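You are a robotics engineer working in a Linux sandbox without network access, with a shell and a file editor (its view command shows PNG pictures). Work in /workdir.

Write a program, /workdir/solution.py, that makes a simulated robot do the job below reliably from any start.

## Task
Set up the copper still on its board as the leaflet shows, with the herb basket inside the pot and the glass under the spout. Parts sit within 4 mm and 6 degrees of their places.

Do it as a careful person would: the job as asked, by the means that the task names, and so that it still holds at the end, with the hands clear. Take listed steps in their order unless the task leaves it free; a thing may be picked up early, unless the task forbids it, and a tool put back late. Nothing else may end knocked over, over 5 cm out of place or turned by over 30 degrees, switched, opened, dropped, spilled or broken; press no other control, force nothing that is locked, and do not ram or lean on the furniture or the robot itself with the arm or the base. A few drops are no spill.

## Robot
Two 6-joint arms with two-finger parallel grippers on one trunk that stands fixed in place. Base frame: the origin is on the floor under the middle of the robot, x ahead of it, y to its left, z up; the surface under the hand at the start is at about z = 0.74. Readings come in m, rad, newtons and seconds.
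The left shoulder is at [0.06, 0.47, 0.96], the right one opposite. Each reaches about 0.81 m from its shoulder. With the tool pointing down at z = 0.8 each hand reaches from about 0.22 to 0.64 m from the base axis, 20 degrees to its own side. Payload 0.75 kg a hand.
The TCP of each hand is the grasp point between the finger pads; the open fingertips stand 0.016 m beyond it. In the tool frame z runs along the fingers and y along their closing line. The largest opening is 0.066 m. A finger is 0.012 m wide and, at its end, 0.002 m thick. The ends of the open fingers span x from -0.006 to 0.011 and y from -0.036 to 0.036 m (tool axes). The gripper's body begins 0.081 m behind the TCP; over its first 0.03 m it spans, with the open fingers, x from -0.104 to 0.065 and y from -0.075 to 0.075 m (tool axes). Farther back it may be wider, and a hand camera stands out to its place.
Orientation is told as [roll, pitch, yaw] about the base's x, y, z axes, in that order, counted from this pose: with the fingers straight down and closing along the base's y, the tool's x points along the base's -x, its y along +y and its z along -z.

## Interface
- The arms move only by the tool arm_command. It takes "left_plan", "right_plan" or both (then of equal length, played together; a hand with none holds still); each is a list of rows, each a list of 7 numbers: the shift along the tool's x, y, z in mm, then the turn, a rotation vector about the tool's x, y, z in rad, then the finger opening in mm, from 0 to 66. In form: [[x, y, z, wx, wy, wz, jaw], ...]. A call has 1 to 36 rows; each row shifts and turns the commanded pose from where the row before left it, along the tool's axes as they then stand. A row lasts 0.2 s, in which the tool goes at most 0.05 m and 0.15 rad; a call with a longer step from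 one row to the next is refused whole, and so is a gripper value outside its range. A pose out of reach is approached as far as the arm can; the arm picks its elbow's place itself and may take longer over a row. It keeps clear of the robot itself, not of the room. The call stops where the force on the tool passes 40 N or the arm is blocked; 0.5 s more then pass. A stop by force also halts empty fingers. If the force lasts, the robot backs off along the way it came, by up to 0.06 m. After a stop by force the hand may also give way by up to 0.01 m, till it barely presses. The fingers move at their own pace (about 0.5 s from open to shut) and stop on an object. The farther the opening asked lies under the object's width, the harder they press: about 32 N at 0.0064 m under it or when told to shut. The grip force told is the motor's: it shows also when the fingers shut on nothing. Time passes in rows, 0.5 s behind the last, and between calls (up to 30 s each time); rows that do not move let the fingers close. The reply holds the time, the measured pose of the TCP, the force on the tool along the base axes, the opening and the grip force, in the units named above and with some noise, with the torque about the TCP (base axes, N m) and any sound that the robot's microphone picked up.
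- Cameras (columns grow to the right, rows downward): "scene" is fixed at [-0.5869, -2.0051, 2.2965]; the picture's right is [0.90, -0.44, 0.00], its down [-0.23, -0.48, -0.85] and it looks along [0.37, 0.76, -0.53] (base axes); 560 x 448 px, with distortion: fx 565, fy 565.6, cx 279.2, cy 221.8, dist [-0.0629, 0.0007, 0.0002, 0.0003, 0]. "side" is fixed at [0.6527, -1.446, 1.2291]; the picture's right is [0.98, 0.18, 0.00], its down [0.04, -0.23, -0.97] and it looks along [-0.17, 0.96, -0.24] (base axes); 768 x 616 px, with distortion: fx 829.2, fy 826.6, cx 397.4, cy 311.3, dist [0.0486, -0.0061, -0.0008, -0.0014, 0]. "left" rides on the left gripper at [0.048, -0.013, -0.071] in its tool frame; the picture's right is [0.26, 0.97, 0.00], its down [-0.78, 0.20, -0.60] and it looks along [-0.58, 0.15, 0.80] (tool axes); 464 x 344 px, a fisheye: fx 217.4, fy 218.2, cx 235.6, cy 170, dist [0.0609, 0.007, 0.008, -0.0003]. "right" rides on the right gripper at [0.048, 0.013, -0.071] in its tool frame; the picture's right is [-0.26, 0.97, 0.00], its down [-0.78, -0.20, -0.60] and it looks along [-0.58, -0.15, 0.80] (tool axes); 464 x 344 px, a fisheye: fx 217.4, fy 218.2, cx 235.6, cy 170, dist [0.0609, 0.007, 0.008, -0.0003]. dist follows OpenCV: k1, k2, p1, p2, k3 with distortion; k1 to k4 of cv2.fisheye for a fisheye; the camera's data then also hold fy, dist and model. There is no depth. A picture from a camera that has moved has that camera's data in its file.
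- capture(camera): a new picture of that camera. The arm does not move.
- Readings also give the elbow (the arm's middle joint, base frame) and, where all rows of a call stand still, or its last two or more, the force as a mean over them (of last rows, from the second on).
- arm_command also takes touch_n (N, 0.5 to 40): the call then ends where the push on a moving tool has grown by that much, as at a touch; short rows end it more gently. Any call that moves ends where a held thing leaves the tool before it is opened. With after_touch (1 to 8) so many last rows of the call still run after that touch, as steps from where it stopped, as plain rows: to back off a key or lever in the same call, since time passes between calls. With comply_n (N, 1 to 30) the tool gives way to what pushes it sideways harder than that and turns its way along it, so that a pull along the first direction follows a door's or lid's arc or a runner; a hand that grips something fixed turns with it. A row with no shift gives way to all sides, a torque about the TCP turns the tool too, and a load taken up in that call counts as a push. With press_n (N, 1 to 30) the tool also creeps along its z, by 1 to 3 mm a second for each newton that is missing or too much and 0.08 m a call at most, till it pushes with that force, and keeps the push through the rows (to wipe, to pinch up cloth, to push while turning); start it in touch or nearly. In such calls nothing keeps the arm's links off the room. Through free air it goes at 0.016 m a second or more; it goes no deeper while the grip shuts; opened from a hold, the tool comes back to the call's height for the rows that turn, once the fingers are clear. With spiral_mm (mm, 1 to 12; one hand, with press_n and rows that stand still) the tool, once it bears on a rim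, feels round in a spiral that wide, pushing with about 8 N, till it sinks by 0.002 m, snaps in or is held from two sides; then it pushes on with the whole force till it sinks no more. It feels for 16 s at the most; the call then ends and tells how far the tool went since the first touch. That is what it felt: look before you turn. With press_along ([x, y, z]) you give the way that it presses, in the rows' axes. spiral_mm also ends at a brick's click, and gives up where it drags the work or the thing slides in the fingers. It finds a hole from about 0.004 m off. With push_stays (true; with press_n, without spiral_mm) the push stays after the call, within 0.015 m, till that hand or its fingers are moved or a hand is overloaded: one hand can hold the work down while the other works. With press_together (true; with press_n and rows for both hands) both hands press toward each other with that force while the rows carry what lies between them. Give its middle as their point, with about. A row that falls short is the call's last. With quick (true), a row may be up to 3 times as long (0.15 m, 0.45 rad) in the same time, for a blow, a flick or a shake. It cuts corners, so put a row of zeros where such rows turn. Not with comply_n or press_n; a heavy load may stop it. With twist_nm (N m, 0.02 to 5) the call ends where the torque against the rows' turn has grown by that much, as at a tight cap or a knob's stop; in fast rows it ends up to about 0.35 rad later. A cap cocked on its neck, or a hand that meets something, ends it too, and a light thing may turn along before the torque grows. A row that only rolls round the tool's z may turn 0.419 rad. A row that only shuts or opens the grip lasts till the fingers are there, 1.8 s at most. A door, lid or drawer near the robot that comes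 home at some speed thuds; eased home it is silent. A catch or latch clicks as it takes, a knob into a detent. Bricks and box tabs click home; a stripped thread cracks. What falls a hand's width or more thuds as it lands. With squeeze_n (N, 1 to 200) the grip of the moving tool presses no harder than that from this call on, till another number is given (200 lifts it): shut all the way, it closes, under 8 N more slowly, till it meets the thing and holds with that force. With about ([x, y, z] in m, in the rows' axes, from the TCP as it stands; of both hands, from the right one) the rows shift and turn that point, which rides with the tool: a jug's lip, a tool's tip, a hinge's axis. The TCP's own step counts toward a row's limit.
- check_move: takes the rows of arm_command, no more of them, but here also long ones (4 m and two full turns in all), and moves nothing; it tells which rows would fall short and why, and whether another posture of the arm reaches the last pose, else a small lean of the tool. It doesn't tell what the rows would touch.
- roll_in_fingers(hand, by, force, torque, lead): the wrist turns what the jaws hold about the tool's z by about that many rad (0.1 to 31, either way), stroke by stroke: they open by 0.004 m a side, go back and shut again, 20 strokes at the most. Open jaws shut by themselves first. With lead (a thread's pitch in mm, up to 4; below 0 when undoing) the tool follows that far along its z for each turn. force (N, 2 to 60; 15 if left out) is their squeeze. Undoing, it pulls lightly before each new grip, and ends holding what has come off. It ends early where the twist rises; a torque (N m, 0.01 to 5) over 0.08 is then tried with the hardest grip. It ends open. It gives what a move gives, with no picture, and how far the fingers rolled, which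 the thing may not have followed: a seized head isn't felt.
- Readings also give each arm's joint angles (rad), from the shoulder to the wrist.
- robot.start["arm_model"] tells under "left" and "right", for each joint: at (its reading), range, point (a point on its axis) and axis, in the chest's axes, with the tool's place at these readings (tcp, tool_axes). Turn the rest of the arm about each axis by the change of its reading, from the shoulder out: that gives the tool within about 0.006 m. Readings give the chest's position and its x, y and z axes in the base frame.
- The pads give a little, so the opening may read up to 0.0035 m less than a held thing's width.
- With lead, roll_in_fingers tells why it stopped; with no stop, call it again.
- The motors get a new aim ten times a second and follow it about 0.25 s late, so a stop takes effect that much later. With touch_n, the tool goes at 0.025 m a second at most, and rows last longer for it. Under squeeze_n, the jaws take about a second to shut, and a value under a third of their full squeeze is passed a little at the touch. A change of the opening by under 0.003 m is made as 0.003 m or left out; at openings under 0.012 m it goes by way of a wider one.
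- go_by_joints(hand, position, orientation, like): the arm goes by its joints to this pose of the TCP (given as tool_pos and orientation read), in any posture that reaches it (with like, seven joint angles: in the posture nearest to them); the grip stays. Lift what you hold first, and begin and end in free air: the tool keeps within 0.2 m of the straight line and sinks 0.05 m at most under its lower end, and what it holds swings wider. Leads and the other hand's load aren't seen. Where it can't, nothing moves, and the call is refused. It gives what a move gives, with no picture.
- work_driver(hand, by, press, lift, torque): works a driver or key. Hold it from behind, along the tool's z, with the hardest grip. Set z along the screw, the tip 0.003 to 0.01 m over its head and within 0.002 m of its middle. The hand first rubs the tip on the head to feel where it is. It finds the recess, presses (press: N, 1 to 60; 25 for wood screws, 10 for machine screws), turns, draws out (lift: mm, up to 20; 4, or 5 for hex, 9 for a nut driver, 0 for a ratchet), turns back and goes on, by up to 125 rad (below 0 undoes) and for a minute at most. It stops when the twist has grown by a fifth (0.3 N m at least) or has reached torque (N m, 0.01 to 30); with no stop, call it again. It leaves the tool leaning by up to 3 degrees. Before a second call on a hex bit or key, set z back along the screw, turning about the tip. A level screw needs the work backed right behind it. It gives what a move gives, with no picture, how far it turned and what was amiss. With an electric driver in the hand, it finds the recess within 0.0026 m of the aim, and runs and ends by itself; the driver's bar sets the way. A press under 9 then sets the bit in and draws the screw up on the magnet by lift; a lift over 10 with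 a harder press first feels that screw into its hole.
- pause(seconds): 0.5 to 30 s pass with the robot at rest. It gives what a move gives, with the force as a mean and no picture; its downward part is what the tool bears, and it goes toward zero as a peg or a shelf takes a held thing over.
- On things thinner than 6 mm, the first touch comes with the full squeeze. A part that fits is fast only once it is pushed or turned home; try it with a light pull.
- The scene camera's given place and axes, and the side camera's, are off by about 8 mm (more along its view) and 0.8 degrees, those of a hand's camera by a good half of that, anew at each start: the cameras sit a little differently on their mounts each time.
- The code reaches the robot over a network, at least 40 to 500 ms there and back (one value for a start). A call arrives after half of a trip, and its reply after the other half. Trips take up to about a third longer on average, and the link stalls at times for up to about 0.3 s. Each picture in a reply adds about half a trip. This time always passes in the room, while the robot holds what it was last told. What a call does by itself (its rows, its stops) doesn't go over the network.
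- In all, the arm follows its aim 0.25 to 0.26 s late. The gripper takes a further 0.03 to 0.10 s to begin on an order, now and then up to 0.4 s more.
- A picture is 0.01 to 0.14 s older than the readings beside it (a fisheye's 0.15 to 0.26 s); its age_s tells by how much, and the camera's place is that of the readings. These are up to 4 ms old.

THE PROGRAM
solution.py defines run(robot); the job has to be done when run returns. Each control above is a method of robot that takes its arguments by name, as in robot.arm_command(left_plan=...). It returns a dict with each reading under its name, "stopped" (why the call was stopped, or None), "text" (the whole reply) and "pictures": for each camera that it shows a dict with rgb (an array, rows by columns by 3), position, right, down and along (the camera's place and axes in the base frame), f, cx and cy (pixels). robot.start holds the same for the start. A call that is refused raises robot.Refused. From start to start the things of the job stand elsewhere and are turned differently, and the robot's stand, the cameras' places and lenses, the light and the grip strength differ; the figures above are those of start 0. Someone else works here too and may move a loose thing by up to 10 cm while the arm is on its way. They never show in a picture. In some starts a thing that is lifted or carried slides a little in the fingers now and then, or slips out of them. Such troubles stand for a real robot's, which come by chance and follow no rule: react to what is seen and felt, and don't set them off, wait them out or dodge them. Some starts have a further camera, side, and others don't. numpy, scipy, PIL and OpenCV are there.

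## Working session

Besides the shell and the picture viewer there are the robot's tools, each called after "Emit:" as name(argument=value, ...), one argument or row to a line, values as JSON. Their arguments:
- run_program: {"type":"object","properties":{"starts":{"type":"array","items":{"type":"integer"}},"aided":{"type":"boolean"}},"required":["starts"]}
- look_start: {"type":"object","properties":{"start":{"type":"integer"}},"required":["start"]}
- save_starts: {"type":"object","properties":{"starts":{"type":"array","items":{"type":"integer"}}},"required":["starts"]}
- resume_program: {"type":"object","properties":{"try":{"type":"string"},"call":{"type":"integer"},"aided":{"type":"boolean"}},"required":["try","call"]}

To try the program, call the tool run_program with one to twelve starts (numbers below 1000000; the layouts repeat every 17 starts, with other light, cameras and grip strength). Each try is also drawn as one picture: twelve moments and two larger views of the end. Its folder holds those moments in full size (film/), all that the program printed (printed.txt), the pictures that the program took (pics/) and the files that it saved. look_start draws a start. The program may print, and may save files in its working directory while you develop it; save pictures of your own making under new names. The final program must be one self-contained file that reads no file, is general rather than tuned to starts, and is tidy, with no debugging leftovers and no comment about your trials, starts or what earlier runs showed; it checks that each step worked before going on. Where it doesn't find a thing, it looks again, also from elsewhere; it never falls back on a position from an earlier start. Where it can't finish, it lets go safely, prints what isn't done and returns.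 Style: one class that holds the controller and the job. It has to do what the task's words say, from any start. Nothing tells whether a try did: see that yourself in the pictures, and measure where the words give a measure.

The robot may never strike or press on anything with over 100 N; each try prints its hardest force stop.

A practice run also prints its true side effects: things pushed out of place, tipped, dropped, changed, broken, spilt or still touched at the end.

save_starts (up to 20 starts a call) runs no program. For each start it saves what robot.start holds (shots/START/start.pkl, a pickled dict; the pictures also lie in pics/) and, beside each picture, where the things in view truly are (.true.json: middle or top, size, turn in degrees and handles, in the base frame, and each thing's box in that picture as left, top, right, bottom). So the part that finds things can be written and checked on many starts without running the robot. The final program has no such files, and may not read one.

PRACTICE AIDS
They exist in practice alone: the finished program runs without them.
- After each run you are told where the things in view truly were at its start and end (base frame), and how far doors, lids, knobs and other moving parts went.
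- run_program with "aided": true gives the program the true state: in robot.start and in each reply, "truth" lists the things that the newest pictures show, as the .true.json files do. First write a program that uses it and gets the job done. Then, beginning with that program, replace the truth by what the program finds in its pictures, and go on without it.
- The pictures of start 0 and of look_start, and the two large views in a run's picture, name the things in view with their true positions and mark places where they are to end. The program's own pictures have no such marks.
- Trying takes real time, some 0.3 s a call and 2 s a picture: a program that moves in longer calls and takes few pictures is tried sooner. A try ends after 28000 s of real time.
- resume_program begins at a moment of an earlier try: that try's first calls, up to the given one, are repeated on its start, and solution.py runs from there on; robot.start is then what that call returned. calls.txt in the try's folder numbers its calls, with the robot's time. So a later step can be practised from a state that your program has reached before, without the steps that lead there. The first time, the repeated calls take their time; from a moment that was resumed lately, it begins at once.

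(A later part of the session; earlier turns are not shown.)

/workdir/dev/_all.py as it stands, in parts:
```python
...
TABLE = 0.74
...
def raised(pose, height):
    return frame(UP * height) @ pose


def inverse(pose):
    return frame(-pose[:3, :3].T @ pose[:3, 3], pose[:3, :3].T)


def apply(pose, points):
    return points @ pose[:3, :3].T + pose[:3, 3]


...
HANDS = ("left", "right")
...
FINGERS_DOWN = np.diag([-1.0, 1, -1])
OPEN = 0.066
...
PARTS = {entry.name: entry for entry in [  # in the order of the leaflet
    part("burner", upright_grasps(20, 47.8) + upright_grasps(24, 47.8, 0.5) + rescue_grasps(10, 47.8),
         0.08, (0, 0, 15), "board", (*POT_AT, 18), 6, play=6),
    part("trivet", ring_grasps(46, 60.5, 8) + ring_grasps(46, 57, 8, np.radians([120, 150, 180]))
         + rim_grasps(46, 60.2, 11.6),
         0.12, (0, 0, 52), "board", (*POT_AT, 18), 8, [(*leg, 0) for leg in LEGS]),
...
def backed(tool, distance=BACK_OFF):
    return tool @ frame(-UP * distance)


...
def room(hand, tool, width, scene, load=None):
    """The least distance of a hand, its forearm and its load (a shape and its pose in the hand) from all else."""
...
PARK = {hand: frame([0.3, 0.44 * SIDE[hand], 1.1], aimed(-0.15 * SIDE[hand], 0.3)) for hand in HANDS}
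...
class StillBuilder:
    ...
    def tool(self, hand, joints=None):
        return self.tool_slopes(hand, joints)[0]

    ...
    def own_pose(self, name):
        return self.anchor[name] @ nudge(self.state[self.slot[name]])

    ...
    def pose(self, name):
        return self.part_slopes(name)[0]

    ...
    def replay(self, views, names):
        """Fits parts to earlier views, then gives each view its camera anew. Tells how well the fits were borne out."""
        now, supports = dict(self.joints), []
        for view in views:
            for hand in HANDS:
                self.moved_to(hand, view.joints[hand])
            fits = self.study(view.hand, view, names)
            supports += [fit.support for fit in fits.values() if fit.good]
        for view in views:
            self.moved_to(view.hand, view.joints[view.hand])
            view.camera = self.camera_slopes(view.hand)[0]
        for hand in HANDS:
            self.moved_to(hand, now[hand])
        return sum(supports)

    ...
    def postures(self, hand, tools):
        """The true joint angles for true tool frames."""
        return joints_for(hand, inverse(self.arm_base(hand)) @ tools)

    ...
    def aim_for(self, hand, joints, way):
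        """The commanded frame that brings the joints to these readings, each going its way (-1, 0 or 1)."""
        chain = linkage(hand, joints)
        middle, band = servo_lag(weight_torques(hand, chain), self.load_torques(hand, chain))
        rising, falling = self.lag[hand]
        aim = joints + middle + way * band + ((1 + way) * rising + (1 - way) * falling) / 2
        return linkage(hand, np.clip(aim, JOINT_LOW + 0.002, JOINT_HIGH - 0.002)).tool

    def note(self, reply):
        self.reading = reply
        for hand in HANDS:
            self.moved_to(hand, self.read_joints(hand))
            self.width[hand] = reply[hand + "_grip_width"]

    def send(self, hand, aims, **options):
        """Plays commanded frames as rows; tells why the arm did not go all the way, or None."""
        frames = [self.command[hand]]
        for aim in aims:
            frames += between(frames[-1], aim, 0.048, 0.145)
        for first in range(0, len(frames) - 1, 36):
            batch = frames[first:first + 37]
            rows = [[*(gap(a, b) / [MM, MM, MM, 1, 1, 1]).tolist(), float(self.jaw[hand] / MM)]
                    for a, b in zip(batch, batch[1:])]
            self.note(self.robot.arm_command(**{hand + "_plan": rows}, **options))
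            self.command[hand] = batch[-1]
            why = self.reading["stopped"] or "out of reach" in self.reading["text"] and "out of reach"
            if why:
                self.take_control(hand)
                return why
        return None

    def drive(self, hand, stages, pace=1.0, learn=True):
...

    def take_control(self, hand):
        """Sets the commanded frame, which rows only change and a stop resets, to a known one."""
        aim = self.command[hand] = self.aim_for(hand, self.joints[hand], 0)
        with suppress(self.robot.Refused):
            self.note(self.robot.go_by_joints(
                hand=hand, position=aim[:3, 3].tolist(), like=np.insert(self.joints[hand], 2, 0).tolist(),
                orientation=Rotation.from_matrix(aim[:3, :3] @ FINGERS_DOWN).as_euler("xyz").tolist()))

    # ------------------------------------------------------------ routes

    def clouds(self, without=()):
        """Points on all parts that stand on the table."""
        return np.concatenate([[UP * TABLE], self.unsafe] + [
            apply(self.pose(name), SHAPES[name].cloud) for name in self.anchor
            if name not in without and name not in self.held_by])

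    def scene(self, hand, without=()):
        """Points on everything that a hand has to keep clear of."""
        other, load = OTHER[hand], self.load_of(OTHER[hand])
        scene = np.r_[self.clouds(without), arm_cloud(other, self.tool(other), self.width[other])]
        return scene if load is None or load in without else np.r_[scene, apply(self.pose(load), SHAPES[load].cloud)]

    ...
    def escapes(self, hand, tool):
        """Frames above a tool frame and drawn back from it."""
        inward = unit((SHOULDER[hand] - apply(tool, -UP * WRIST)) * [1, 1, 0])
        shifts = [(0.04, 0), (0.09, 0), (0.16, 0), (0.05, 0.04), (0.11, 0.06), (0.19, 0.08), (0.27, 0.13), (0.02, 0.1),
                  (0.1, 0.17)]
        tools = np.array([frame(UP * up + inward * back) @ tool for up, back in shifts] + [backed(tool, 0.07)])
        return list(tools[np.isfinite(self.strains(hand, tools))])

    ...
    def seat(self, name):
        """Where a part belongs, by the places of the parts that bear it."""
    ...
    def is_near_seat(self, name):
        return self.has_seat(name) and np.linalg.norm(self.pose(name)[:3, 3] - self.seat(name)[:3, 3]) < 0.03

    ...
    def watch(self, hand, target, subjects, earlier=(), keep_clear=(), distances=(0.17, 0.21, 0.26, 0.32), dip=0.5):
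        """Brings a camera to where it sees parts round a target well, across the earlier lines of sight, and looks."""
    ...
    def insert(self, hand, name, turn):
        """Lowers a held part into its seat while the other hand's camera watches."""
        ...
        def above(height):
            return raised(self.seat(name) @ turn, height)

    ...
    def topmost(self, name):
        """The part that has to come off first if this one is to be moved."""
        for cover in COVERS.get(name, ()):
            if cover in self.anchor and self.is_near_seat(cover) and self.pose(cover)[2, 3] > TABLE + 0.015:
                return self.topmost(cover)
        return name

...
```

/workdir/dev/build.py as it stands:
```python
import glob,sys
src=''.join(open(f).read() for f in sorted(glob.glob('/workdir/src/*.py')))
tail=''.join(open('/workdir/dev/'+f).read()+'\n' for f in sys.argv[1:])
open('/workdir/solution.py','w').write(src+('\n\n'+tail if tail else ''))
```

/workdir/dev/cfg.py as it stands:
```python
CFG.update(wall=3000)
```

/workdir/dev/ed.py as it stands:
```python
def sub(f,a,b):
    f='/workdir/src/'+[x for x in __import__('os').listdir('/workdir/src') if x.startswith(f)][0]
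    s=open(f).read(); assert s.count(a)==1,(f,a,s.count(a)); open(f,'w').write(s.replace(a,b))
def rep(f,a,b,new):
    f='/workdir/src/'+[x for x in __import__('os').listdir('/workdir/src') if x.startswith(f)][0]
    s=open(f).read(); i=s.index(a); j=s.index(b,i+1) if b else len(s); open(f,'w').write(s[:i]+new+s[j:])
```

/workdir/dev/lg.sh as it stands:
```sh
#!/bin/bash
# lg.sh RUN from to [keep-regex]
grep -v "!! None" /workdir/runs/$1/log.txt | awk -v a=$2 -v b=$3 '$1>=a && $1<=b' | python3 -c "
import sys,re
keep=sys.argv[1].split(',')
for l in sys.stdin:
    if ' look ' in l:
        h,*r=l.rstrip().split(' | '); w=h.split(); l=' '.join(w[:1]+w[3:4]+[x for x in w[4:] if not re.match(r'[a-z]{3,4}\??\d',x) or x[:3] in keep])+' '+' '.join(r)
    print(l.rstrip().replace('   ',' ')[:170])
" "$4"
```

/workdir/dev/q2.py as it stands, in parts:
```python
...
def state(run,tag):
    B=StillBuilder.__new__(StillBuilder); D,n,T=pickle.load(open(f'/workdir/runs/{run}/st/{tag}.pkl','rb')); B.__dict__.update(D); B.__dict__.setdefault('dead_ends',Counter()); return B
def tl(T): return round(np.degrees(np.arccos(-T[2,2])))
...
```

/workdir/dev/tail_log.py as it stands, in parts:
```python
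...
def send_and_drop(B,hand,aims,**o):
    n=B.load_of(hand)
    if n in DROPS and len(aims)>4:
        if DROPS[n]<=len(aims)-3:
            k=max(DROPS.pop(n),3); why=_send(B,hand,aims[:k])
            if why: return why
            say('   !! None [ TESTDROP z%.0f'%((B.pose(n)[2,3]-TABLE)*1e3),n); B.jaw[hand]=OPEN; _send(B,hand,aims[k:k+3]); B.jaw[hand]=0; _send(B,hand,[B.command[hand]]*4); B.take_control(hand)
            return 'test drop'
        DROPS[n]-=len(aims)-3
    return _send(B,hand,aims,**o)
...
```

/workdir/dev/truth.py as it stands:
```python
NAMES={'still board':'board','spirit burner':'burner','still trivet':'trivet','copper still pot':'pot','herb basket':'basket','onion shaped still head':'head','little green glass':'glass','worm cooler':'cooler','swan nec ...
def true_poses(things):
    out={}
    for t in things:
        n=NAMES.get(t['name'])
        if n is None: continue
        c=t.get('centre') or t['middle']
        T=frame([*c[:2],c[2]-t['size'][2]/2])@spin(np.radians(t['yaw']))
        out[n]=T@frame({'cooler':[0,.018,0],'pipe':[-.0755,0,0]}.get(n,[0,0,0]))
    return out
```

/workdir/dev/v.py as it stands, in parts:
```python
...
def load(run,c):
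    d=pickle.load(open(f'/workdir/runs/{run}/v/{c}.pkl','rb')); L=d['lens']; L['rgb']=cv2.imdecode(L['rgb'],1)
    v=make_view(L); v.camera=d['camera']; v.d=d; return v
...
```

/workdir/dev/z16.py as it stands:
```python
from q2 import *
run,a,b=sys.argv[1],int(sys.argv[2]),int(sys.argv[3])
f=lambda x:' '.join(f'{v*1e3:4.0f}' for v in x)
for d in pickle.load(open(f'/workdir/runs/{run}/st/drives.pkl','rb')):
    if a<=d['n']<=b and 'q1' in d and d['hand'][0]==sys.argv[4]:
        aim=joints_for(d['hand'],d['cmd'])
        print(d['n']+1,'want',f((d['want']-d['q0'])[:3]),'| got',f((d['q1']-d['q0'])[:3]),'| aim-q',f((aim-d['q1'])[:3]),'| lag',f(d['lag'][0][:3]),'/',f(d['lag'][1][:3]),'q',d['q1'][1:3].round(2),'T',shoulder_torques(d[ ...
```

```bash
cd /workdir/dev; cat > e29.py <<'EOF'
from ed import *
sub('6c','''            if why:
                self.take_control(hand)
                return why
''','''            if why:
                self.take_control()
                return why
''')
rep('6c','    def take_control(','    # ------------------------------------------------------------ routes','''    def take_control(self):
        """Sets the commanded frames to known ones. Rows only change them, and a stop of one arm resets both."""
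        for hand in HANDS:
            aim = self.command[hand] = self.aim_for(hand, self.joints[hand], 0)
            with suppress(self.robot.Refused):
                self.note(self.robot.go_by_joints(
                    hand=hand, position=aim[:3, 3].tolist(), like=np.insert(self.joints[hand], 2, 0).tolist(),
                    orientation=Rotation.from_matrix(aim[:3, :3] @ FINGERS_DOWN).as_euler("xyz").tolist()))

''')
sub('6e','''            for hand in HANDS:
                self.take_control(hand)
''','''            self.take_control()
''')
EOF
python e29.py; sed -i 's/B.take_control(hand)/B.take_control()/' tail_log.py; cd ..; python dev/build.py tail_log.py; dev/lg.sh 027_start124 112 192 tri,boa | cut -c1-130 | grep -v "watch az\|FAIL in adv\| l boar\| l triv" | head -70; cd dev; python z16.py 027_start124 124 192 l | cut -c1-150
```

```text
115 r boar66 triv73 grip (-12.3 -43.8 61.7) w7.7 seat (1.8 0.5 19.4) yaw 0.4 lean 0.5 true z777 tilt 1 d(1.4 5.4 0.4)
118 r boar69 triv74 grip (-12.3 -43.9 61.9) w7.5 seat (0.9 -0.4 15.0) yaw 0.2 lean 1.4 true z773 tilt 2 d(1.5 4.5 -0.1)
124 r boar68 triv74 grip (-12.2 -43.9 61.9) w7.5 seat (1.5 -0.5 16.8) yaw -0.0 lean 2.1 true z775 tilt 2 d(2.0 4.5 -0.2)
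127 t328  !! stopped in row 4 (left hand): the force on the tool passed its limit at 40 N (the readings are from after the stop); 
128 t329 FAIL in drive Stopped('the left arm was stopped: stopped in row 4 (left hand): the force on the tool passed its limit at 
128 t329 FAIL in drive Stopped('the left arm was stopped: stopped in row 4 (left hand): the force on the tool passed its limit at 
128 t329 FAIL in insert Stopped('the left arm was stopped: stopped in row 4 (left hand): the force on the tool passed its limit at
128 t329 RECOVER
129 t331 jaw l 0 -> 7.5 F 32.4
130 t332 jaw r 66 -> 66.0 F 0.1
131 t340 INSERT left trivet
134 t350  drive r 1 err (-0.9 1.9 -4.6) 0.7deg F(6.4 3.3 -4.3)
135 r boar78 triv80 grip (-12.2 -44.0 62.1) w7.5 seat (0.4 -0.7 27.8) yaw 0.5 lean 0.6 true z786 tilt 1 d(1.9 4.3 -0.2)
139 r boar68 triv75 grip (-12.2 -44.0 62.1) w7.5 seat (0.8 -1.9 20.3) yaw -0.1 lean 0.5 true z778 tilt 1 d(1.3 4.1 0.3)
142 t364  !! stopped in row 4 (left hand): the force on the tool passed its limit at 40 N (the readings are from after the stop); 
143 t366 FAIL in drive Stopped('the left arm was stopped: stopped in row 4 (left hand): the force on the tool passed its limit at 
143 t366 FAIL in drive Stopped('the left arm was stopped: stopped in row 4 (left hand): the force on the tool passed its limit at 
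143 t366 FAIL in insert Stopped('the left arm was stopped: stopped in row 4 (left hand): the force on the tool passed its limit at
143 t366 RECOVER
144 t367 jaw l 0 -> 7.5 F 33.4
145 t369 jaw r 66 -> 66.0 F 0.0
146 t376 INSERT left trivet
147 t379  drive l 1 err (0.9 -0.4 1.8) 0.3deg F(20.0 -16.5 -1.6)
149 t387  drive r 1 err (-2.5 1.3 -6.1) 1.1deg F(-8.3 -4.7 -4.0)
150 r boar76 triv80 grip (-12.2 -44.1 62.1) w7.5 seat (0.3 -0.3 27.0) yaw -0.0 lean 0.4 true z785 tilt 0 d(1.8 4.6 -0.0)
154 r boar68 triv73 grip (-12.2 -44.1 62.1) w7.5 seat (-0.2 -0.1 21.1) yaw -0.1 lean 0.3 true z779 tilt 0 d(2.3 4.8 0.1)
157 t403  !! stopped in row 3 (left hand): the force on the tool passed its limit at 40 N (the readings are from after the stop); 
158 t404 FAIL in drive Stopped('the left arm was stopped: stopped in row 3 (left hand): the force on the tool passed its limit at 
158 t404 FAIL in drive Stopped('the left arm was stopped: stopped in row 3 (left hand): the force on the tool passed its limit at 
158 t404 FAIL in insert Stopped('the left arm was stopped: stopped in row 3 (left hand): the force on the tool passed its limit at
158 t404 RECOVER
159 t405 jaw l 0 -> 7.5 F 33.6
160 t407 jaw r 66 -> 66.0 F 0.0
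161 t414  drive r 1 err (3.7 2.5 -2.6) 0.9deg F(3.5 1.3 3.7)
161 t414 INSERT left trivet
162 t417  drive l 1 err (0.5 -1.6 5.1) 0.8deg F(11.5 -9.3 -1.1)
164 t424  drive r 1 err (-3.1 1.9 -8.3) 1.7deg F(3.4 0.1 -4.8)
165 r boar75 triv82 grip (-12.2 -44.1 62.1) w7.5 seat (0.4 -2.0 30.6) yaw -0.2 lean 0.7 true z789 tilt 1 d(1.9 4.0 -0.5)
167 t428  !! stopped in row 3 (left hand): the force on the tool passed its limit at 40 N (the readings are from after the stop); 
171 t437  drive r 3 err (-1.5 -0.0 -6.8) 2.0deg F(6.2 9.1 -4.4)
172 r boar67 triv72 grip (-12.2 -44.1 62.1) w7.5 seat (-0.3 -0.9 17.6) yaw 0.3 lean 0.4 true z776 tilt 0 d(1.1 5.0 -0.4)
173 t439  !! stopped in row 3 (left hand): the force on the tool passed its limit at 40 N (the readings are from after the stop); 
178 r boar70 triv73 grip (-12.2 -44.1 62.1) w7.5 seat (-0.7 0.8 18.1) yaw 0.1 lean 0.1 true z776 tilt 0 d(0.7 4.8 0.0)
184 r boar68 triv70 grip (-12.2 -44.1 62.1) w7.5 seat (0.0 -0.7 16.5) yaw -0.0 lean 0.3 true z774 tilt 0 d(1.5 5.2 0.5)
184 t452 LOWER left trivet
187 r boar69 triv76 grip (-12.2 -44.1 61.8) w7.5 seat (-1.1 0.6 0.2) yaw -0.1 lean 0.7 true z759 tilt 1 d(1.4 4.6 -0.8)
187 t456 LET_GO left trivet
188 t459 jaw l 22 -> 21.5 F 0.1
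190 t462 INSPECT trivet
192 r boar69 triv75 seat (0.8 -0.1 -0.5) yaw -0.5 lean 0.1 true z758 tilt 0 d(0.7 5.1 -0.5)
192 t462 ===== pot wall 1261
192 t462 PICK left pot tilt 83 at (0.0 0.0 93.0) from (54.7 29.7 74.0) q (-0.0 0.8 1.8 1.8 1.3 -2.6)
125 want   -6   29  -69 | got   -9   32  -69 | aim-q    3  -43   -2 | lag    1   -5    9 /    1   -5   17 q [1.06 0.72] T 9.1
126 want    3   -3    1 | got    0   -1   -4 | aim-q    4  -44    2 | lag    1   -7    9 /    3   -5   18 q [1.06 0.72] T 9.1
132 want   -0   -7  -20 | got    1   -9  -18 | aim-q    1  -40   -4 | lag    3   -7    9 /    3   -6   18 q [1.04 0.72] T 9.0
136 want   -5   20   -7 | got   -3   18   -8 | aim-q    1  -39   -2 | lag    3   -7    9 /    3   -5   16 q [1.06 0.7 ] T 9.1
140 want   -3    2   -2 | got   -0    7   -8 | aim-q   -0  -46    4 | lag    3   -5    9 /    1   -5   16 q [1.06 0.7 ] T 9.1
141 want   -2   -5    6 | got   -3   -1    2 | aim-q    2  -47    4 | lag    3   -9    9 /   -0   -5   21 q [1.06 0.7 ] T 9.1
147 want    0   -6  -16 | got    0   -6  -20 | aim-q    1  -44    5 | lag    3   -9   12 /   -0   -8   21 q [1.05 0.69] T 9.1
151 want   -1   18   -5 | got   -2    7    9 | aim-q    2  -33  -11 | lag    3   -9   12 /   -0   -8   23 q [1.05 0.71] T 9.1
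155 want    0   11  -14 | got    1    7   -3 | aim-q    1  -36  -13 | lag    3   -1   12 /    0   -8   14 q [1.06 0.71] T 9.1
156 want   -0    4  -11 | got    1    7  -11 | aim-q    0  -42   -6 | lag    3    2   12 /    0   -8    6 q [1.06 0.7 ] T 9.1
162 want   -2   -3  -12 | got   -1  -11   -7 | aim-q    1  -32  -10 | lag    3   -1   12 /    0   -8    6 q [1.04 0.7 ] T 9.1
166 want   -1   21   -2 | got   -0   23   -4 | aim-q    0  -39   -5 | lag    3   -1   12 /   -0   -2    3 q [1.07 0.69] T 9.1
169 want    0    2  -15 | got    1    6  -20 | aim-q    1  -41   -2 | lag    3   -2   12 /   -1   -2    4 q [1.07 0.69] T 9.1
175 want   -0   -4   -6 | got   -0   -8    2 | aim-q    1  -35  -13 | lag    3   -4   12 /   -1   -2    7 q [1.06 0.71] T 9.1
176 want    0    4   -8 | got    0    2   -3 | aim-q    1  -35  -13 | lag    3   -4   12 /   -1    1    2 q [1.06 0.71] T 9.1
179 want   -0   10  -12 | got    0    3   -9 | aim-q    1  -30  -13 | lag    3   -3   12 /   -1    1   -1 q [1.06 0.71] T 9.1
180 want   -0    7   -3 | got    0    9   -5 | aim-q    0  -36   -9 | lag    3    2   12 /   -1    1   -4 q [1.06 0.7 ] T 9.1
181 want   -1   -2    2 | got   -0   -2    4 | aim-q    1  -35  -13 | lag    3    1   12 /   -1    1   -3 q [1.06 0.71] T 9.1
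182 want   -0   -0   -2 | got   -0   -2    1 | aim-q    1  -33  -15 | lag    3    1   10 /   -1    1   -3 q [1.06 0.71] T 9.1
185 want   -1   21   17 | got   -1   18   22 | aim-q    1  -31  -17 | lag    3    1   10 /   -1    1   -5 q [1.08 0.73] T 9.1
190 want   16 -211  284 | got   18 -213  292 | aim-q   -1  -27  -18 | lag    3    1   10 /   -1    1   -5 q [0.86 1.03] T 8.5
```

```bash
cd /workdir/dev; cat > e30.py <<'EOF'
from ed import *
sub('6e','''            if cover in self.anchor and self.is_near_seat(cover) and self.pose(cover)[2, 3] > TABLE + 0.015:
                return self.topmost(cover)
''','''            height = self.pose(cover)[2, 3] - TABLE if cover in self.anchor else 0
            if height > 0.12 or height > 0.015 and self.is_near_seat(cover):
                return self.topmost(cover)
''')
EOF
python e30.py; cd ..; python dev/build.py tail_log.py; python dev/sum.py 027 6 | cut -c1-200 | head -60
```

```text
## 027_start102
  46 burn 87s low1 slide1 sup60/81 (0.6 1.1 -0.6) 46:l60
  89 triv 113s low2 slide0 sup76/82 (-0.8 0.3 -0.4) yaw -0.1 89:l45
  147 pot 113s low1 slide0 sup70/82 (0.8 -0.2 0.1) 147:l75
  206 bask 80s low1 slide1 sup53/77 (-0.9 0.9 0.2) 206:l67
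  250 head 77s low1 slide1 sup75/84 (-0.3 0.1 -0.2) 250:l68
  292 glas 82s low1 slide1 sup82/89 (-0.2 0.4 -0.2) 292:r8
  329 cool 76s low1 slide0 sup68/85 (-1.0 0.2 -0.2) yaw -0.4 329:r15
  368 pipe 99s low1 slide1 sup73/84 (0.4 1.0 -0.2) yaw 0.1 368:r45
  419 ther 98s low1 slide1 sup75/86 (0.8 -0.4 0.6) 419:r52
  472 revi 51s low0 slide0 sup0/0  
   485 982 END wall 1938 mem 385
## 027_start103
## 027_start104
  46 burn 148s low1 slide0 sup6/82 (0.6 -0.4 -0.3) 46:l30; 50:MOVED burner (28.0 -59.0 0.0); 51:burner is not where it was; 55:FIND; 61:l23
  101 triv 114s low1 slide0 sup76/82 (0.2 0.9 -0.5) yaw 0.1 101:l23
  152 pot 91s low1 slide0 sup71/81 (-0.6 0.5 0.4) 152:l38
  191 bask 95s low1 slide0 sup70/81 (1.7 -0.7 -0.9) 191:l38
  237 head 85s low1 slide0 sup73/80 (0.1 -0.0 -0.3) 237:l45
  276 glas 93s low1 slide1 sup69/81 (1.3 0.3 0.0) 276:r52
  313 cool 179s low2 slide0 sup63/83 (-0.5 -1.0 0.6) yaw -1.0 313:r82
  393 pipe 188s low1 slide34 sup74/80 (1.3 0.1 0.1) yaw -0.1 393:r30; 409:l52
  462 ther 98s low1 slide1 sup65/83 (-0.8 0.3 0.8) 462:l60
  507 revi 48s low0 slide0 sup0/0  
   520 1255 END wall 2264 mem 383
## 027_start105
  46 burn 187s low1 slide0 sup57/80 (0.6 0.8 -0.5) 46:l15; 57:SET_; 69:r15; 72:MOVED head (2.0 -56.0 0.0); 74:head seems to have moved; 80:FIND
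  121 triv 135s low1 slide0 sup68/81 (-0.3 0.0 -0.6) yaw 0.4 121:l0; 135:SET_; 146:r30
  187 pot 183s low3 slide0 sup63/82 (-0.6 -1.5 0.9) 187:l75; 209:SET_; 220:r60
  292 bask 113s low1 slide0 sup65/83 (1.2 1.1 -0.4) 292:l0; 304:SET_; 313:r30
  353 head 83s low1 slide0 sup70/74 (-1.4 -0.6 -0.0) 353:r30
  395 glas 85s low1 slide0 sup70/89 (-0.4 0.4 -0.2) 395:r15
  434 cool 81s low1 slide0 sup52/85 (-0.5 -0.2 0.3) yaw -0.7 434:r7
  475 pipe 80s low1 slide1 sup72/85 (-0.4 0.0 0.5) yaw -0.1 475:r23
  516 ther 223s low3 slide1 sup54/84 (-0.6 -0.4 0.5) 516:r45; 562:r48; 604:r48
  651 revi 49s low0 slide0 sup0/0  
   665 1320 END wall 2404 mem 387
## 027_start106
## 027_start108
  46 burn 112s low2 slide1 sup56/82 (-0.5 0.0 -0.4) 46:l60
  99 triv 116s low1 slide0 sup77/82 (-0.6 -0.3 -0.4) yaw -0.2 99:l45
  159 pot 119s low1 slide4 sup21/77 (-0.8 0.0 0.6) 159:l75; 182:pot has turned in fingers
  210 bask 94s low1 slide0 sup64/79 (-0.4 -0.0 0.1) 210:r38
  262 head 134s low2 slide1 sup78/82 (-0.6 0.4 -0.6) 262:l68
  334 glas 104s low1 slide1 sup72/78 (-0.1 0.2 -0.5) 334:r37
  383 cool 91s low1 slide0 sup62/80 (0.4 0.3 0.0) yaw 0.5 383:r15
  427 pipe 117s low1 slide0 sup74/82 (0.4 0.7 -0.4) yaw -0.1 427:r38; 444:MOVED rest (-2.0 1.0 0.0)
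  488 ther 174s low2 slide1 sup65/87 (-0.1 0.8 0.8) 488:r52; 533:r55
  580 revi 45s low0 slide0 sup0/0  
   593 1213 END wall 2297 mem 421
## 027_start109
## 027_start110
  46 burn 115s low1 slide1 sup76/79 (1.2 -0.7 -0.7) 46:l52
  84 triv 89s low1 slide2 sup74/81 (0.6 0.4 -0.4) yaw -0.0 84:l45
  129 pot 75s low1 slide0 sup74/83 (0.8 -0.6 0.4) 129:l75
  166 bask 96s low1 slide0 sup66/74 (0.1 -0.3 0.1) 166:l60
  224 head 117s low2 slide0 sup73/84 (-0.7 -0.5 -0.1) 224:l60
  287 glas 102s low1 slide1 sup46/72 (0.4 -1.8 -1.3) 287:r15
  325 cool 94s low1 slide7 sup47/82 (0.1 0.5 0.4) yaw -0.3 325:r15
  372 pipe 139s low2 slide1 sup81/86 (0.1 -0.9 -0.2) yaw -0.2 372:r75
```

Emit:
run_program(
  starts=[124,106,103,109,114,115,116,117],
  aided=true,
)

```text
start 124: the program ran to its end; ended at 940 s after 480 calls; force stops 1, the hardest at 40 N; side effects: none; picture: runs/030_start124/film.png
truly, at the start (base frame, m): still board middle [0.546, 0.04, 0.798], turned 176.0 degrees; spirit burner middle [0.332, 0.143, 0.761], turned -32.0 degrees; still trivet middle [0.306, 0.375, 0.773], turned 33.0 degrees; copper still pot middle [0.545, 0.291, 0.792], turned -71.0 degrees; herb basket middle [0.699, 0.274, 0.772], turned -146.0 degrees; onion shaped still head middle [0.646, 0.506, 0.791], turned 121.0 degrees; little green glass middle [0.349, -0.111, 0.767], turned -49.0 degrees; worm cooler middle [0.402, -0.396, 0.788], turned -2.0 degrees; swan neck pipe middle [0.595, -0.295, 0.82], turned -66.0 degrees; dial thermometer middle [0.483, -0.321, 0.761], turned 4.0 degrees; thermometer holder middle [0.465, -0.185, 0.753], turned -90.0 degrees; pipe rest middle [0.597, -0.299, 0.791], turned -66.0 degrees
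truly, at the end (base frame, m): still board middle [0.546, 0.04, 0.798], turned 176.0 degrees; spirit burner middle [0.622, 0.016, 0.779], turned 23.0 degrees; still trivet middle [0.622, 0.015, 0.791], turned 176.0 degrees; copper still pot middle [0.622, 0.016, 0.868], turned -53.0 degrees; herb basket middle [0.623, 0.016, 0.914], turned -178.0 degrees; onion shaped still head middle [0.623, 0.016, 0.959], turned 94.0 degrees; little green glass middle [0.469, 0.102, 0.785], turned -46.0 degrees; worm cooler middle [0.464, 0.046, 0.888], turned 177.0 degrees; swan neck pipe middle [0.548, 0.022, 0.988], turned 176.0 degrees; dial thermometer middle [0.624, 0.018, 1.057], turned 7.0 degrees
The still is set up.
home: 9 wall 1102

start 106: the program ran to its end; ended at 1013 s after 486 calls; force stops 0; side effects: none; picture: runs/030_start106/film.png
truly, at the start (base frame, m): still board middle [0.506, -0.005, 0.798], turned 164.0 degrees; spirit burner middle [0.582, 0.182, 0.761], turned 67.0 degrees; still trivet middle [0.539, 0.523, 0.773], turned 113.0 degrees; copper still pot middle [0.418, 0.26, 0.792], turned 13.0 degrees; herb basket middle [0.691, 0.379, 0.772], turned 70.0 degrees; onion shaped still head middle [0.584, 0.295, 0.791], turned -76.0 degrees; little green glass middle [0.29, -0.106, 0.767], turned -141.0 degrees; worm cooler middle [0.466, -0.344, 0.788], turned -91.0 degrees; swan neck pipe middle [0.621, -0.288, 0.82], turned -89.0 degrees; dial thermometer middle [0.499, -0.251, 0.761], turned 179.0 degrees; thermometer holder middle [0.465, -0.185, 0.753], turned -90.0 degrees; pipe rest middle [0.621, -0.292, 0.791], turned -89.0 degrees
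truly, at the end (base frame, m): still board middle [0.506, -0.005, 0.798], turned 164.0 degrees; spirit burner middle [0.577, -0.043, 0.779], turned -25.0 degrees; still trivet middle [0.577, -0.042, 0.791], turned -76.0 degrees; copper still pot middle [0.577, -0.041, 0.868], turned -56.0 degrees; herb basket middle [0.578, -0.042, 0.914], turned 76.0 degrees; onion shaped still head middle [0.577, -0.041, 0.959], turned -81.0 degrees; little green glass middle [0.442, 0.07, 0.785], turned -112.0 degrees; worm cooler middle [0.427, 0.018, 0.888], turned 165.0 degrees; swan neck pipe middle [0.504, -0.022, 0.988], turned 165.0 degrees; dial thermometer middle [0.577, -0.041, 1.057], turned 149.0 degrees
The still is set up.
home: 9 wall 1137

start 103: the program ran to its end; ended at 989 s after 561 calls; force stops 0; side effects: none; picture: runs/030_start103/film.png
truly, at the start (base frame, m): still board middle [0.455, -0.055, 0.798], turned 29.0 degrees; spirit burner middle [0.342, 0.153, 0.761], turned 18.0 degrees; still trivet middle [0.346, 0.271, 0.773], turned 90.0 degrees; copper still pot middle [0.504, 0.234, 0.792], turned 118.0 degrees; herb basket middle [0.556, 0.416, 0.772], turned 111.0 degrees; onion shaped still head middle [0.671, 0.261, 0.791], turned -100.0 degrees; little green glass middle [0.362, -0.316, 0.767], turned -22.0 degrees; worm cooler middle [0.384, -0.43, 0.788], turned -99.0 degrees; swan neck pipe middle [0.605, -0.342, 0.82], turned -70.0 degrees; dial thermometer middle [0.496, -0.432, 0.761], turned -24.0 degrees; thermometer holder middle [0.465, -0.285, 0.753], turned -90.0 degrees
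truly, at the end (base frame, m): still board middle [0.455, -0.056, 0.798], turned 29.0 degrees; spirit burner middle [0.378, -0.077, 0.779], turned 148.0 degrees; still trivet middle [0.378, -0.077, 0.791], turned 149.0 degrees; copper still pot middle [0.377, -0.077, 0.868], turned 124.0 degrees; herb basket middle [0.378, -0.077, 0.914], turned 118.0 degrees; onion shaped still head middle [0.378, -0.077, 0.959], turned -111.0 degrees; little green glass middle [0.553, -0.064, 0.785], turned -82.0 degrees; worm cooler middle [0.527, -0.015, 0.888], turned 28.0 degrees; swan neck pipe middle [0.444, -0.04, 0.988], turned 29.0 degrees; dial thermometer middle [0.377, -0.075, 1.057], turned -115.0 degrees; thermometer holder middle [0.465, -0.285, 0.753], turned -90.0 degrees
Trouble with the glass: the glass is not where it was
The still is set up.
home: 9 wall 1123

start 109: the program ran to its end; ended at 1402 s after 748 calls; force stops 0; side effects: none; picture: runs/030_start109/film.png
truly, at the start (base frame, m): still board middle [0.551, 0.07, 0.798], turned 2.0 degrees; spirit burner middle [0.44, 0.241, 0.761], turned -7.0 degrees; still trivet middle [0.32, 0.135, 0.773], turned 6.0 degrees; copper still pot middle [0.594, 0.274, 0.792], turned 83.0 degrees; herb basket middle [0.471, 0.346, 0.772], turned -176.0 degrees; onion shaped still head middle [0.732, 0.405, 0.791], turned -30.0 degrees; little green glass middle [0.508, -0.265, 0.767], turned -163.0 degrees; worm cooler middle [0.342, -0.315, 0.788], turned 35.0 degrees; swan neck pipe middle [0.598, -0.173, 0.82], turned -98.0 degrees; dial thermometer middle [0.51, -0.387, 0.761], turned -133.0 degrees; thermometer holder middle [0.465, -0.185, 0.753], turned -90.0 degrees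; pipe rest middle [0.597, -0.177, 0.791], turned -98.0 degrees
truly, at the end (base frame, m): still board middle [0.551, 0.07, 0.798], turned 2.0 degrees; spirit burner middle [0.472, 0.086, 0.779], turned -54.0 degrees; still trivet middle [0.472, 0.085, 0.791], turned 2.0 degrees; copper still pot middle [0.473, 0.084, 0.868], turned 62.0 degrees; herb basket middle [0.473, 0.084, 0.914], turned 134.0 degrees; onion shaped still head middle [0.473, 0.083, 0.959], turned -54.0 degrees; little green glass middle [0.635, 0.018, 0.785], turned 162.0 degrees; worm cooler middle [0.633, 0.073, 0.888], turned 0.0 degrees; swan neck pipe middle [0.55, 0.086, 0.988], turned 3.0 degrees; dial thermometer middle [0.474, 0.082, 1.057], turned -166.0 degrees
The still is set up.
home: 9 wall 1599

start 114: the program ran to its end; ended at 1281 s after 608 calls; force stops 0; side effects: none; picture: runs/030_start114/film.png
truly, at the start (base frame, m): still board middle [0.472, -0.06, 0.798], turned -90.0 degrees; spirit burner middle [0.372, 0.264, 0.761], turned 126.0 degrees; still trivet middle [0.609, 0.335, 0.773], turned -169.0 degrees; copper still pot middle [0.49, 0.183, 0.792], turned -81.0 degrees; herb basket middle [0.451, 0.345, 0.772], turned -101.0 degrees; onion shaped still head middle [0.65, 0.129, 0.791], turned -51.0 degrees; little green glass middle [0.329, -0.056, 0.767], turned -9.0 degrees; worm cooler middle [0.317, -0.319, 0.788], turned 157.0 degrees; swan neck pipe middle [0.556, -0.41, 0.82], turned -100.0 degrees; dial thermometer middle [0.613, -0.116, 0.761], turned 2.0 degrees; thermometer holder middle [0.465, -0.285, 0.753], turned -90.0 degrees
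truly, at the end (base frame, m): still board middle [0.472, -0.06, 0.798], turned -90.0 degrees; spirit burner middle [0.49, 0.018, 0.779], turned 10.0 degrees; still trivet middle [0.49, 0.018, 0.791], turned 150.0 degrees; copper still pot middle [0.49, 0.019, 0.868], turned -63.0 degrees; herb basket middle [0.49, 0.02, 0.914], turned -22.0 degrees; onion shaped still head middle [0.489, 0.02, 0.959], turned -86.0 degrees; little green glass middle [0.416, -0.142, 0.785], turned -61.0 degrees; worm cooler middle [0.473, -0.142, 0.888], turned -91.0 degrees; swan neck pipe middle [0.49, -0.057, 0.988], turned -90.0 degrees; dial thermometer middle [0.49, 0.02, 1.057], turned -46.0 degrees; thermometer holder middle [0.465, -0.285, 0.753], turned -90.0 degrees; pipe rest middle [0.556, -0.416, 0.791], turned -99.0 degrees
Trouble with the pipe: the left camera finds no place to look from
Trouble with the pipe: the left camera finds no place to look from
Trouble with the pipe: the left camera finds no place to look from
Trouble with the pipe: the left camera finds no place to look from
Trouble with the pipe: the left camera finds no place to look from
Trouble with the pipe: the left camera finds no place to look from
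Trouble with the pipe: the left camera finds no place to look from
Trouble with the pipe: the left camera finds no place to look from
Trouble with the pipe: the left camera finds no place to look from
Trouble with the pipe: the left camera finds no place to look from
The still is set up.
home: 9 wall 1472

start 115: the program ran to its end; ended at 1129 s after 679 calls; force stops 0; side effects: none; picture: runs/030_start115/film.png
truly, at the start (base frame, m): still board middle [0.438, -0.027, 0.798], turned -89.0 degrees; spirit burner middle [0.306, 0.217, 0.761], turned 60.0 degrees; still trivet middle [0.357, 0.347, 0.773], turned -174.0 degrees; copper still pot middle [0.514, 0.26, 0.792], turned -59.0 degrees; herb basket middle [0.64, 0.105, 0.772], turned 2.0 degrees; onion shaped still head middle [0.523, 0.412, 0.791], turned 97.0 degrees; little green glass middle [0.3, -0.078, 0.767], turned 74.0 degrees; worm cooler middle [0.464, -0.497, 0.788], turned -6.0 degrees; swan neck pipe middle [0.665, -0.231, 0.82], turned -84.0 degrees; dial thermometer middle [0.357, -0.221, 0.761], turned -39.0 degrees; thermometer holder middle [0.465, -0.235, 0.753], turned -90.0 degrees; pipe rest middle [0.666, -0.235, 0.791], turned -84.0 degrees
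truly, at the end (base frame, m): still board middle [0.438, -0.027, 0.798], turned -89.0 degrees; spirit burner middle [0.454, 0.052, 0.779], turned -83.0 degrees; still trivet middle [0.454, 0.052, 0.791], turned 151.0 degrees; copper still pot middle [0.453, 0.052, 0.868], turned -80.0 degrees; herb basket middle [0.453, 0.052, 0.914], turned -44.0 degrees; onion shaped still head middle [0.453, 0.052, 0.959], turned 93.0 degrees; little green glass middle [0.386, -0.11, 0.785], turned -158.0 degrees; worm cooler middle [0.44, -0.108, 0.888], turned -89.0 degrees; swan neck pipe middle [0.455, -0.024, 0.988], turned -87.0 degrees; dial thermometer middle [0.452, 0.052, 1.057], turned -128.0 degrees; thermometer holder middle [0.465, -0.235, 0.753], turned -90.0 degrees
The still is set up.
home: 9 wall 1334

start 116: the program ran to its end; ended at 934 s after 502 calls; force stops 0; side effects: none; picture: runs/030_start116/film.png
truly, at the start (base frame, m): still board middle [0.455, -0.131, 0.798], turned -93.0 degrees; spirit burner middle [0.383, 0.084, 0.761], turned 124.0 degrees; still trivet middle [0.375, 0.239, 0.773], turned 48.0 degrees; copper still pot middle [0.568, 0.151, 0.792], turned -50.0 degrees; herb basket middle [0.564, 0.329, 0.772], turned -99.0 degrees; onion shaped still head middle [0.764, 0.216, 0.791], turned -110.0 degrees; little green glass middle [0.64, -0.111, 0.767], turned -137.0 degrees; worm cooler middle [0.517, -0.44, 0.788], turned -88.0 degrees; swan neck pipe middle [0.63, -0.401, 0.82], turned -90.0 degrees; dial thermometer middle [0.699, -0.439, 0.761], turned 93.0 degrees; short divider middle [0.45, 0.823, 0.771], turned -90.0 degrees; short divider middle [0.45, 0.86, 0.771], turned -90.0 degrees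; short divider middle [0.45, 0.897, 0.771], turned -90.0 degrees; short divider holder middle [0.45, 0.879, 0.75], turned -90.0 degrees; mould peg middle [0.595, 0.823, 0.782], turned -90.0 degrees; mould peg middle [0.595, 0.86, 0.782], turned -90.0 degrees
truly, at the end (base frame, m): still board middle [0.456, -0.13, 0.798], turned -93.0 degrees; spirit burner middle [0.478, -0.053, 0.779], turned 80.0 degrees; still trivet middle [0.479, -0.054, 0.791], turned -93.0 degrees; copper still pot middle [0.478, -0.054, 0.868], turned -87.0 degrees; herb basket middle [0.479, -0.054, 0.914], turned 163.0 degrees; onion shaped still head middle [0.479, -0.053, 0.959], turned -110.0 degrees; little green glass middle [0.396, -0.208, 0.785], turned 144.0 degrees; worm cooler middle [0.452, -0.212, 0.888], turned -95.0 degrees; swan neck pipe middle [0.475, -0.129, 0.988], turned -93.0 degrees; dial thermometer middle [0.479, -0.053, 1.057], turned 109.0 degrees; thermometer holder middle [0.515, -0.335, 0.753], turned -90.0 degrees
Trouble with the pipe: the right arm was stopped: stopped in row 5 (right hand): the held thing left the tool; the commanded pose is now the measured one
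The still is set up.
home: 9 wall 1070

start 117: the program ran to its end; ended at 946 s after 606 calls; force stops 0; side effects: none; picture: runs/030_start117/film.png
truly, at the start (base frame, m): still board middle [0.444, -0.043, 0.798], turned -92.0 degrees; spirit burner middle [0.3, 0.045, 0.761], turned 149.0 degrees; still trivet middle [0.338, 0.31, 0.773], turned 124.0 degrees; copper still pot middle [0.501, 0.234, 0.792], turned -74.0 degrees; herb basket middle [0.504, 0.42, 0.772], turned 70.0 degrees; onion shaped still head middle [0.632, -0.028, 0.791], turned 172.0 degrees; little green glass middle [0.295, -0.236, 0.767], turned -4.0 degrees; worm cooler middle [0.37, -0.447, 0.788], turned 27.0 degrees; swan neck pipe middle [0.673, -0.265, 0.82], turned -86.0 degrees; dial thermometer middle [0.62, -0.112, 0.761], turned 13.0 degrees; thermometer holder middle [0.465, -0.285, 0.753], turned -90.0 degrees
truly, at the end (base frame, m): still board middle [0.444, -0.043, 0.798], turned -92.0 degrees; spirit burner middle [0.465, 0.034, 0.779], turned -160.0 degrees; still trivet middle [0.464, 0.035, 0.791], turned 28.0 degrees; copper still pot middle [0.464, 0.035, 0.868], turned -92.0 degrees; herb basket middle [0.465, 0.035, 0.914], turned 112.0 degrees; onion shaped still head middle [0.464, 0.034, 0.959], turned 138.0 degrees; little green glass middle [0.387, -0.123, 0.785], turned 113.0 degrees; worm cooler middle [0.442, -0.124, 0.888], turned -94.0 degrees; swan neck pipe middle [0.462, -0.041, 0.988], turned -91.0 degrees; dial thermometer middle [0.464, 0.035, 1.057], turned -24.0 degrees; thermometer holder middle [0.465, -0.285, 0.753], turned -90.0 degrees
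The still is set up.
home: 9 wall 1091
```

```bash
cd /workdir; python dev/sum.py 030 5 | grep -v " low1 slide[0-3] .*[0-9]:[lr][0-9]*$\|revi\|END" | cut -c1-210; grep -n "===== pipe" runs/030_start114/log.txt; ls runs/030_start114/st | tr '\n' ' '; dev/lg.sh 030_start114 440 475 pip,hea,coo | cut -c1-150 | head -30
```

```text
## 030_start103
  46 burn 111s low2 slide1 sup61/80 (0.6 0.8 -0.1) 46:l30
## 030_start106
## 030_start109
  257 glas 110s low1 slide1 sup63/82 (1.4 1.1 -0.8) 257:r68; 297:MOVED pipe (2.0 -1.0 0.0)
  384 pipe 167s low3 slide1 sup78/87 (-1.4 0.9 -0.1) yaw -0.6 384:r83; 403:MOVED rest (0.0 -3.0 0.0)
  472 ther 413s low6 slide1 sup48/84 (0.1 -0.3 0.2) 472:r68; 514:l48; 560:l51; 604:l51; 651:MOVED pipe (0.0 -1.0 0.0)
## 030_start114
  363 pipe 418s low2 slide1 sup81/93 (0.2 -0.3 0.1) yaw -0.3 363:r67; 384:left camera finds no place to look; 394:left camera finds no place to look; 404:left camera finds no place to look; 413:left camera find
  538 ther 100s low1 slide6 sup45/90 (0.1 0.5 0.7) 538:r60
## 030_start115
  46 burn 106s low2 slide1 sup67/83 (-0.2 1.0 -0.3) 46:l15
  429 ther 345s low5 slide1 sup63/85 (0.7 1.4 0.9) 429:r60; 478:l49; 520:l48; 566:l51; 609:l49
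## 030_start116
  421 ther 139s low1 slide1 sup73/88 (-0.3 -0.3 0.6) 421:r45; 440:FIND
## 030_start117
  100 triv 125s low2 slide1 sup71/76 (0.5 0.6 -0.6) yaw -0.1 100:l15
  235 bask 124s low2 slide1 sup36/71 (-0.0 -0.9 0.0) 235:l38
## 030_start124
  79 triv 71s low1 slide0 sup70/80 (-0.9 -0.7 -0.4) yaw 0.1 79:l45; 102:!the force on the tool passed its lim
  338 pipe 129s low1 slide32 sup70/83 (-0.8 0.8 -0.5) yaw -0.2 338:r15; 353:l75
213:363 t717 ===== pipe wall 841
basket.pkl burner.pkl c128.pkl c143.pkl c178.pkl c191.pkl c230.pkl c250.pkl c273.pkl c288.pkl c310.pkl c323.pkl c363.pkl c375.pkl c387.pkl c397.pkl c407.pkl c416.pkl c425.pkl c435.pkl c444.pkl c456.pkl c46.pkl c466.pkl c476.pkl c538.pkl c557.pkl c595.pkl c62.pkl c85.pkl c98.pkl cooler.pkl drives.pkl end.pkl glass.pkl head.pkl pipe.pkl pot.pkl review.pkl thermometer.pkl trivet.pkl 441 r pipe95 head78 grip (52.6 1.0 116.0) w13.3 seat (0.5 0.2 26.6) yaw -0.0 lean 0.1 true z947 tilt 0 d(0.6 -4.2 -0.3)
441 in watch Failure('the left camera finds no place to look from')
441 in insert Failure('the left camera finds no place to look from')
441 in advance Failure('the left camera finds no place to look from')
441 t936 RECOVER
442 t939 jaw r 0 -> 13.3 F 27.8
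443 t940 jaw l 66 -> 66.0 F 0.0
444 t948 INSERT right pipe
446 r pipe94 head78 grip (52.6 1.1 115.9) w13.3 seat (-0.2 -0.4 34.7) yaw -0.3 lean 0.0 true z955 tilt 0 d(0.9 -4.9 -0.2)
448 l pipe84 head82 grip (52.6 1.1 116.0) w13.3 seat (-0.2 0.0 34.9) yaw -0.2 lean 0.0 true z955 tilt 0 d(0.9 -3.4 0.0)
448 t962 watch az -66 dip 2 d 0.21
453 r pipe95 head80 grip (52.6 1.1 115.9) w13.3 seat (0.6 -0.9 25.1) yaw -0.1 lean 0.1 true z945 tilt 0 d(0.7 -5.3 0.3)
453 in watch Failure('the left camera finds no place to look from')
453 in insert Failure('the left camera finds no place to look from')
453 in advance Failure('the left camera finds no place to look from')
453 t969 RECOVER
454 t971 jaw r 0 -> 13.3 F 28.3
455 t973 jaw l 66 -> 66.0 F 0.1
456 t980 INSERT right pipe
458 r pipe95 head77 grip (52.5 1.3 115.9) w13.3 seat (1.2 -0.7 35.7) yaw -0.1 lean 0.2 true z956 tilt 0 d(0.3 -5.1 -0.2)
460 l pipe83 head84 grip (52.6 1.0 116.0) w13.3 seat (1.4 0.3 37.0) yaw 0.2 lean 0.3 true z957 tilt 0 d(0.5 -4.2 0.1)
460 t994 watch az -66 dip 2 d 0.21
463 r pipe94 head78 grip (52.6 1.0 116.0) w13.3 seat (0.4 -1.4 25.4) yaw 0.0 lean 0.2 true z946 tilt 0 d(1.5 -4.9 -0.4)
463 in watch Failure('the left camera finds no place to look from')
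463 in insert Failure('the left camera finds no place to look from')
463 in advance Failure('the left camera finds no place to look from')
463 t998 RECOVER
464 t1000 jaw r 0 -> 13.3 F 28.1
465 t1001 jaw l 66 -> 66.0 F 0.0
466 t1008 INSERT right pipe
```

```bash
cd /workdir/dev; export OMP_NUM_THREADS=1 OPENBLAS_NUM_THREADS=1; cat > z19.py <<'EOF'
from q2 import *
B=state('030_start114','c444'); d=pickle.load(open('/workdir/runs/030_start114/v/453.pkl','rb')); B.joints=dict(d['joints'])
ro=B.route
def route(h,g,*a):
    r=ro(h,g,*a); print('route',g[:3,3],tl(g),B.postures(h,g),r is not None,[ro(h,g,m) is not None for m in (.012,.007)]); return None
B.route=route
h='left'; sc=B.scene(h); T=B.tool(h); print(T[:3,3],tl(T),B.joints[h],room(h,T,OPEN,sc),[round(room(h,e,OPEN,sc),3) for e in B.escapes(h,T)],ro(h,PARK[h]) is not None)
part=PARTS['pipe']; above=lambda z:raised(B.seat('pipe'),z); mouth=apply(above(part.entry+.004),part.leads).mean(0); last=above(0)@inverse(B.own_pose('pipe'))
a=np.radians(-66); 
try: B.watch(h,mouth,['pipe','head','cooler'],[np.array([np.cos(a),np.sin(a),-.03])],[last,backed(last)])
except Failure as e: print(e)
EOF
python z19.py
```

```text
[0.41 0.06 1.03] 90 [ 0.55  0.39  1.85  1.9   1.15 -2.26] 0.03 [np.float64(0.019), np.float64(-0.005), np.float64(0.022), np.float64(0.017), np.float64(0.006), np.float64(0.03), 0.03, np.float64(0.03), 0.03, 0.03] True
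route [ 0.24 -0.12  1.03] 90 [ 1.6   0.81  1.07 -1.65  1.35  1.89] False [True, True]
the left camera finds no place to look from
```

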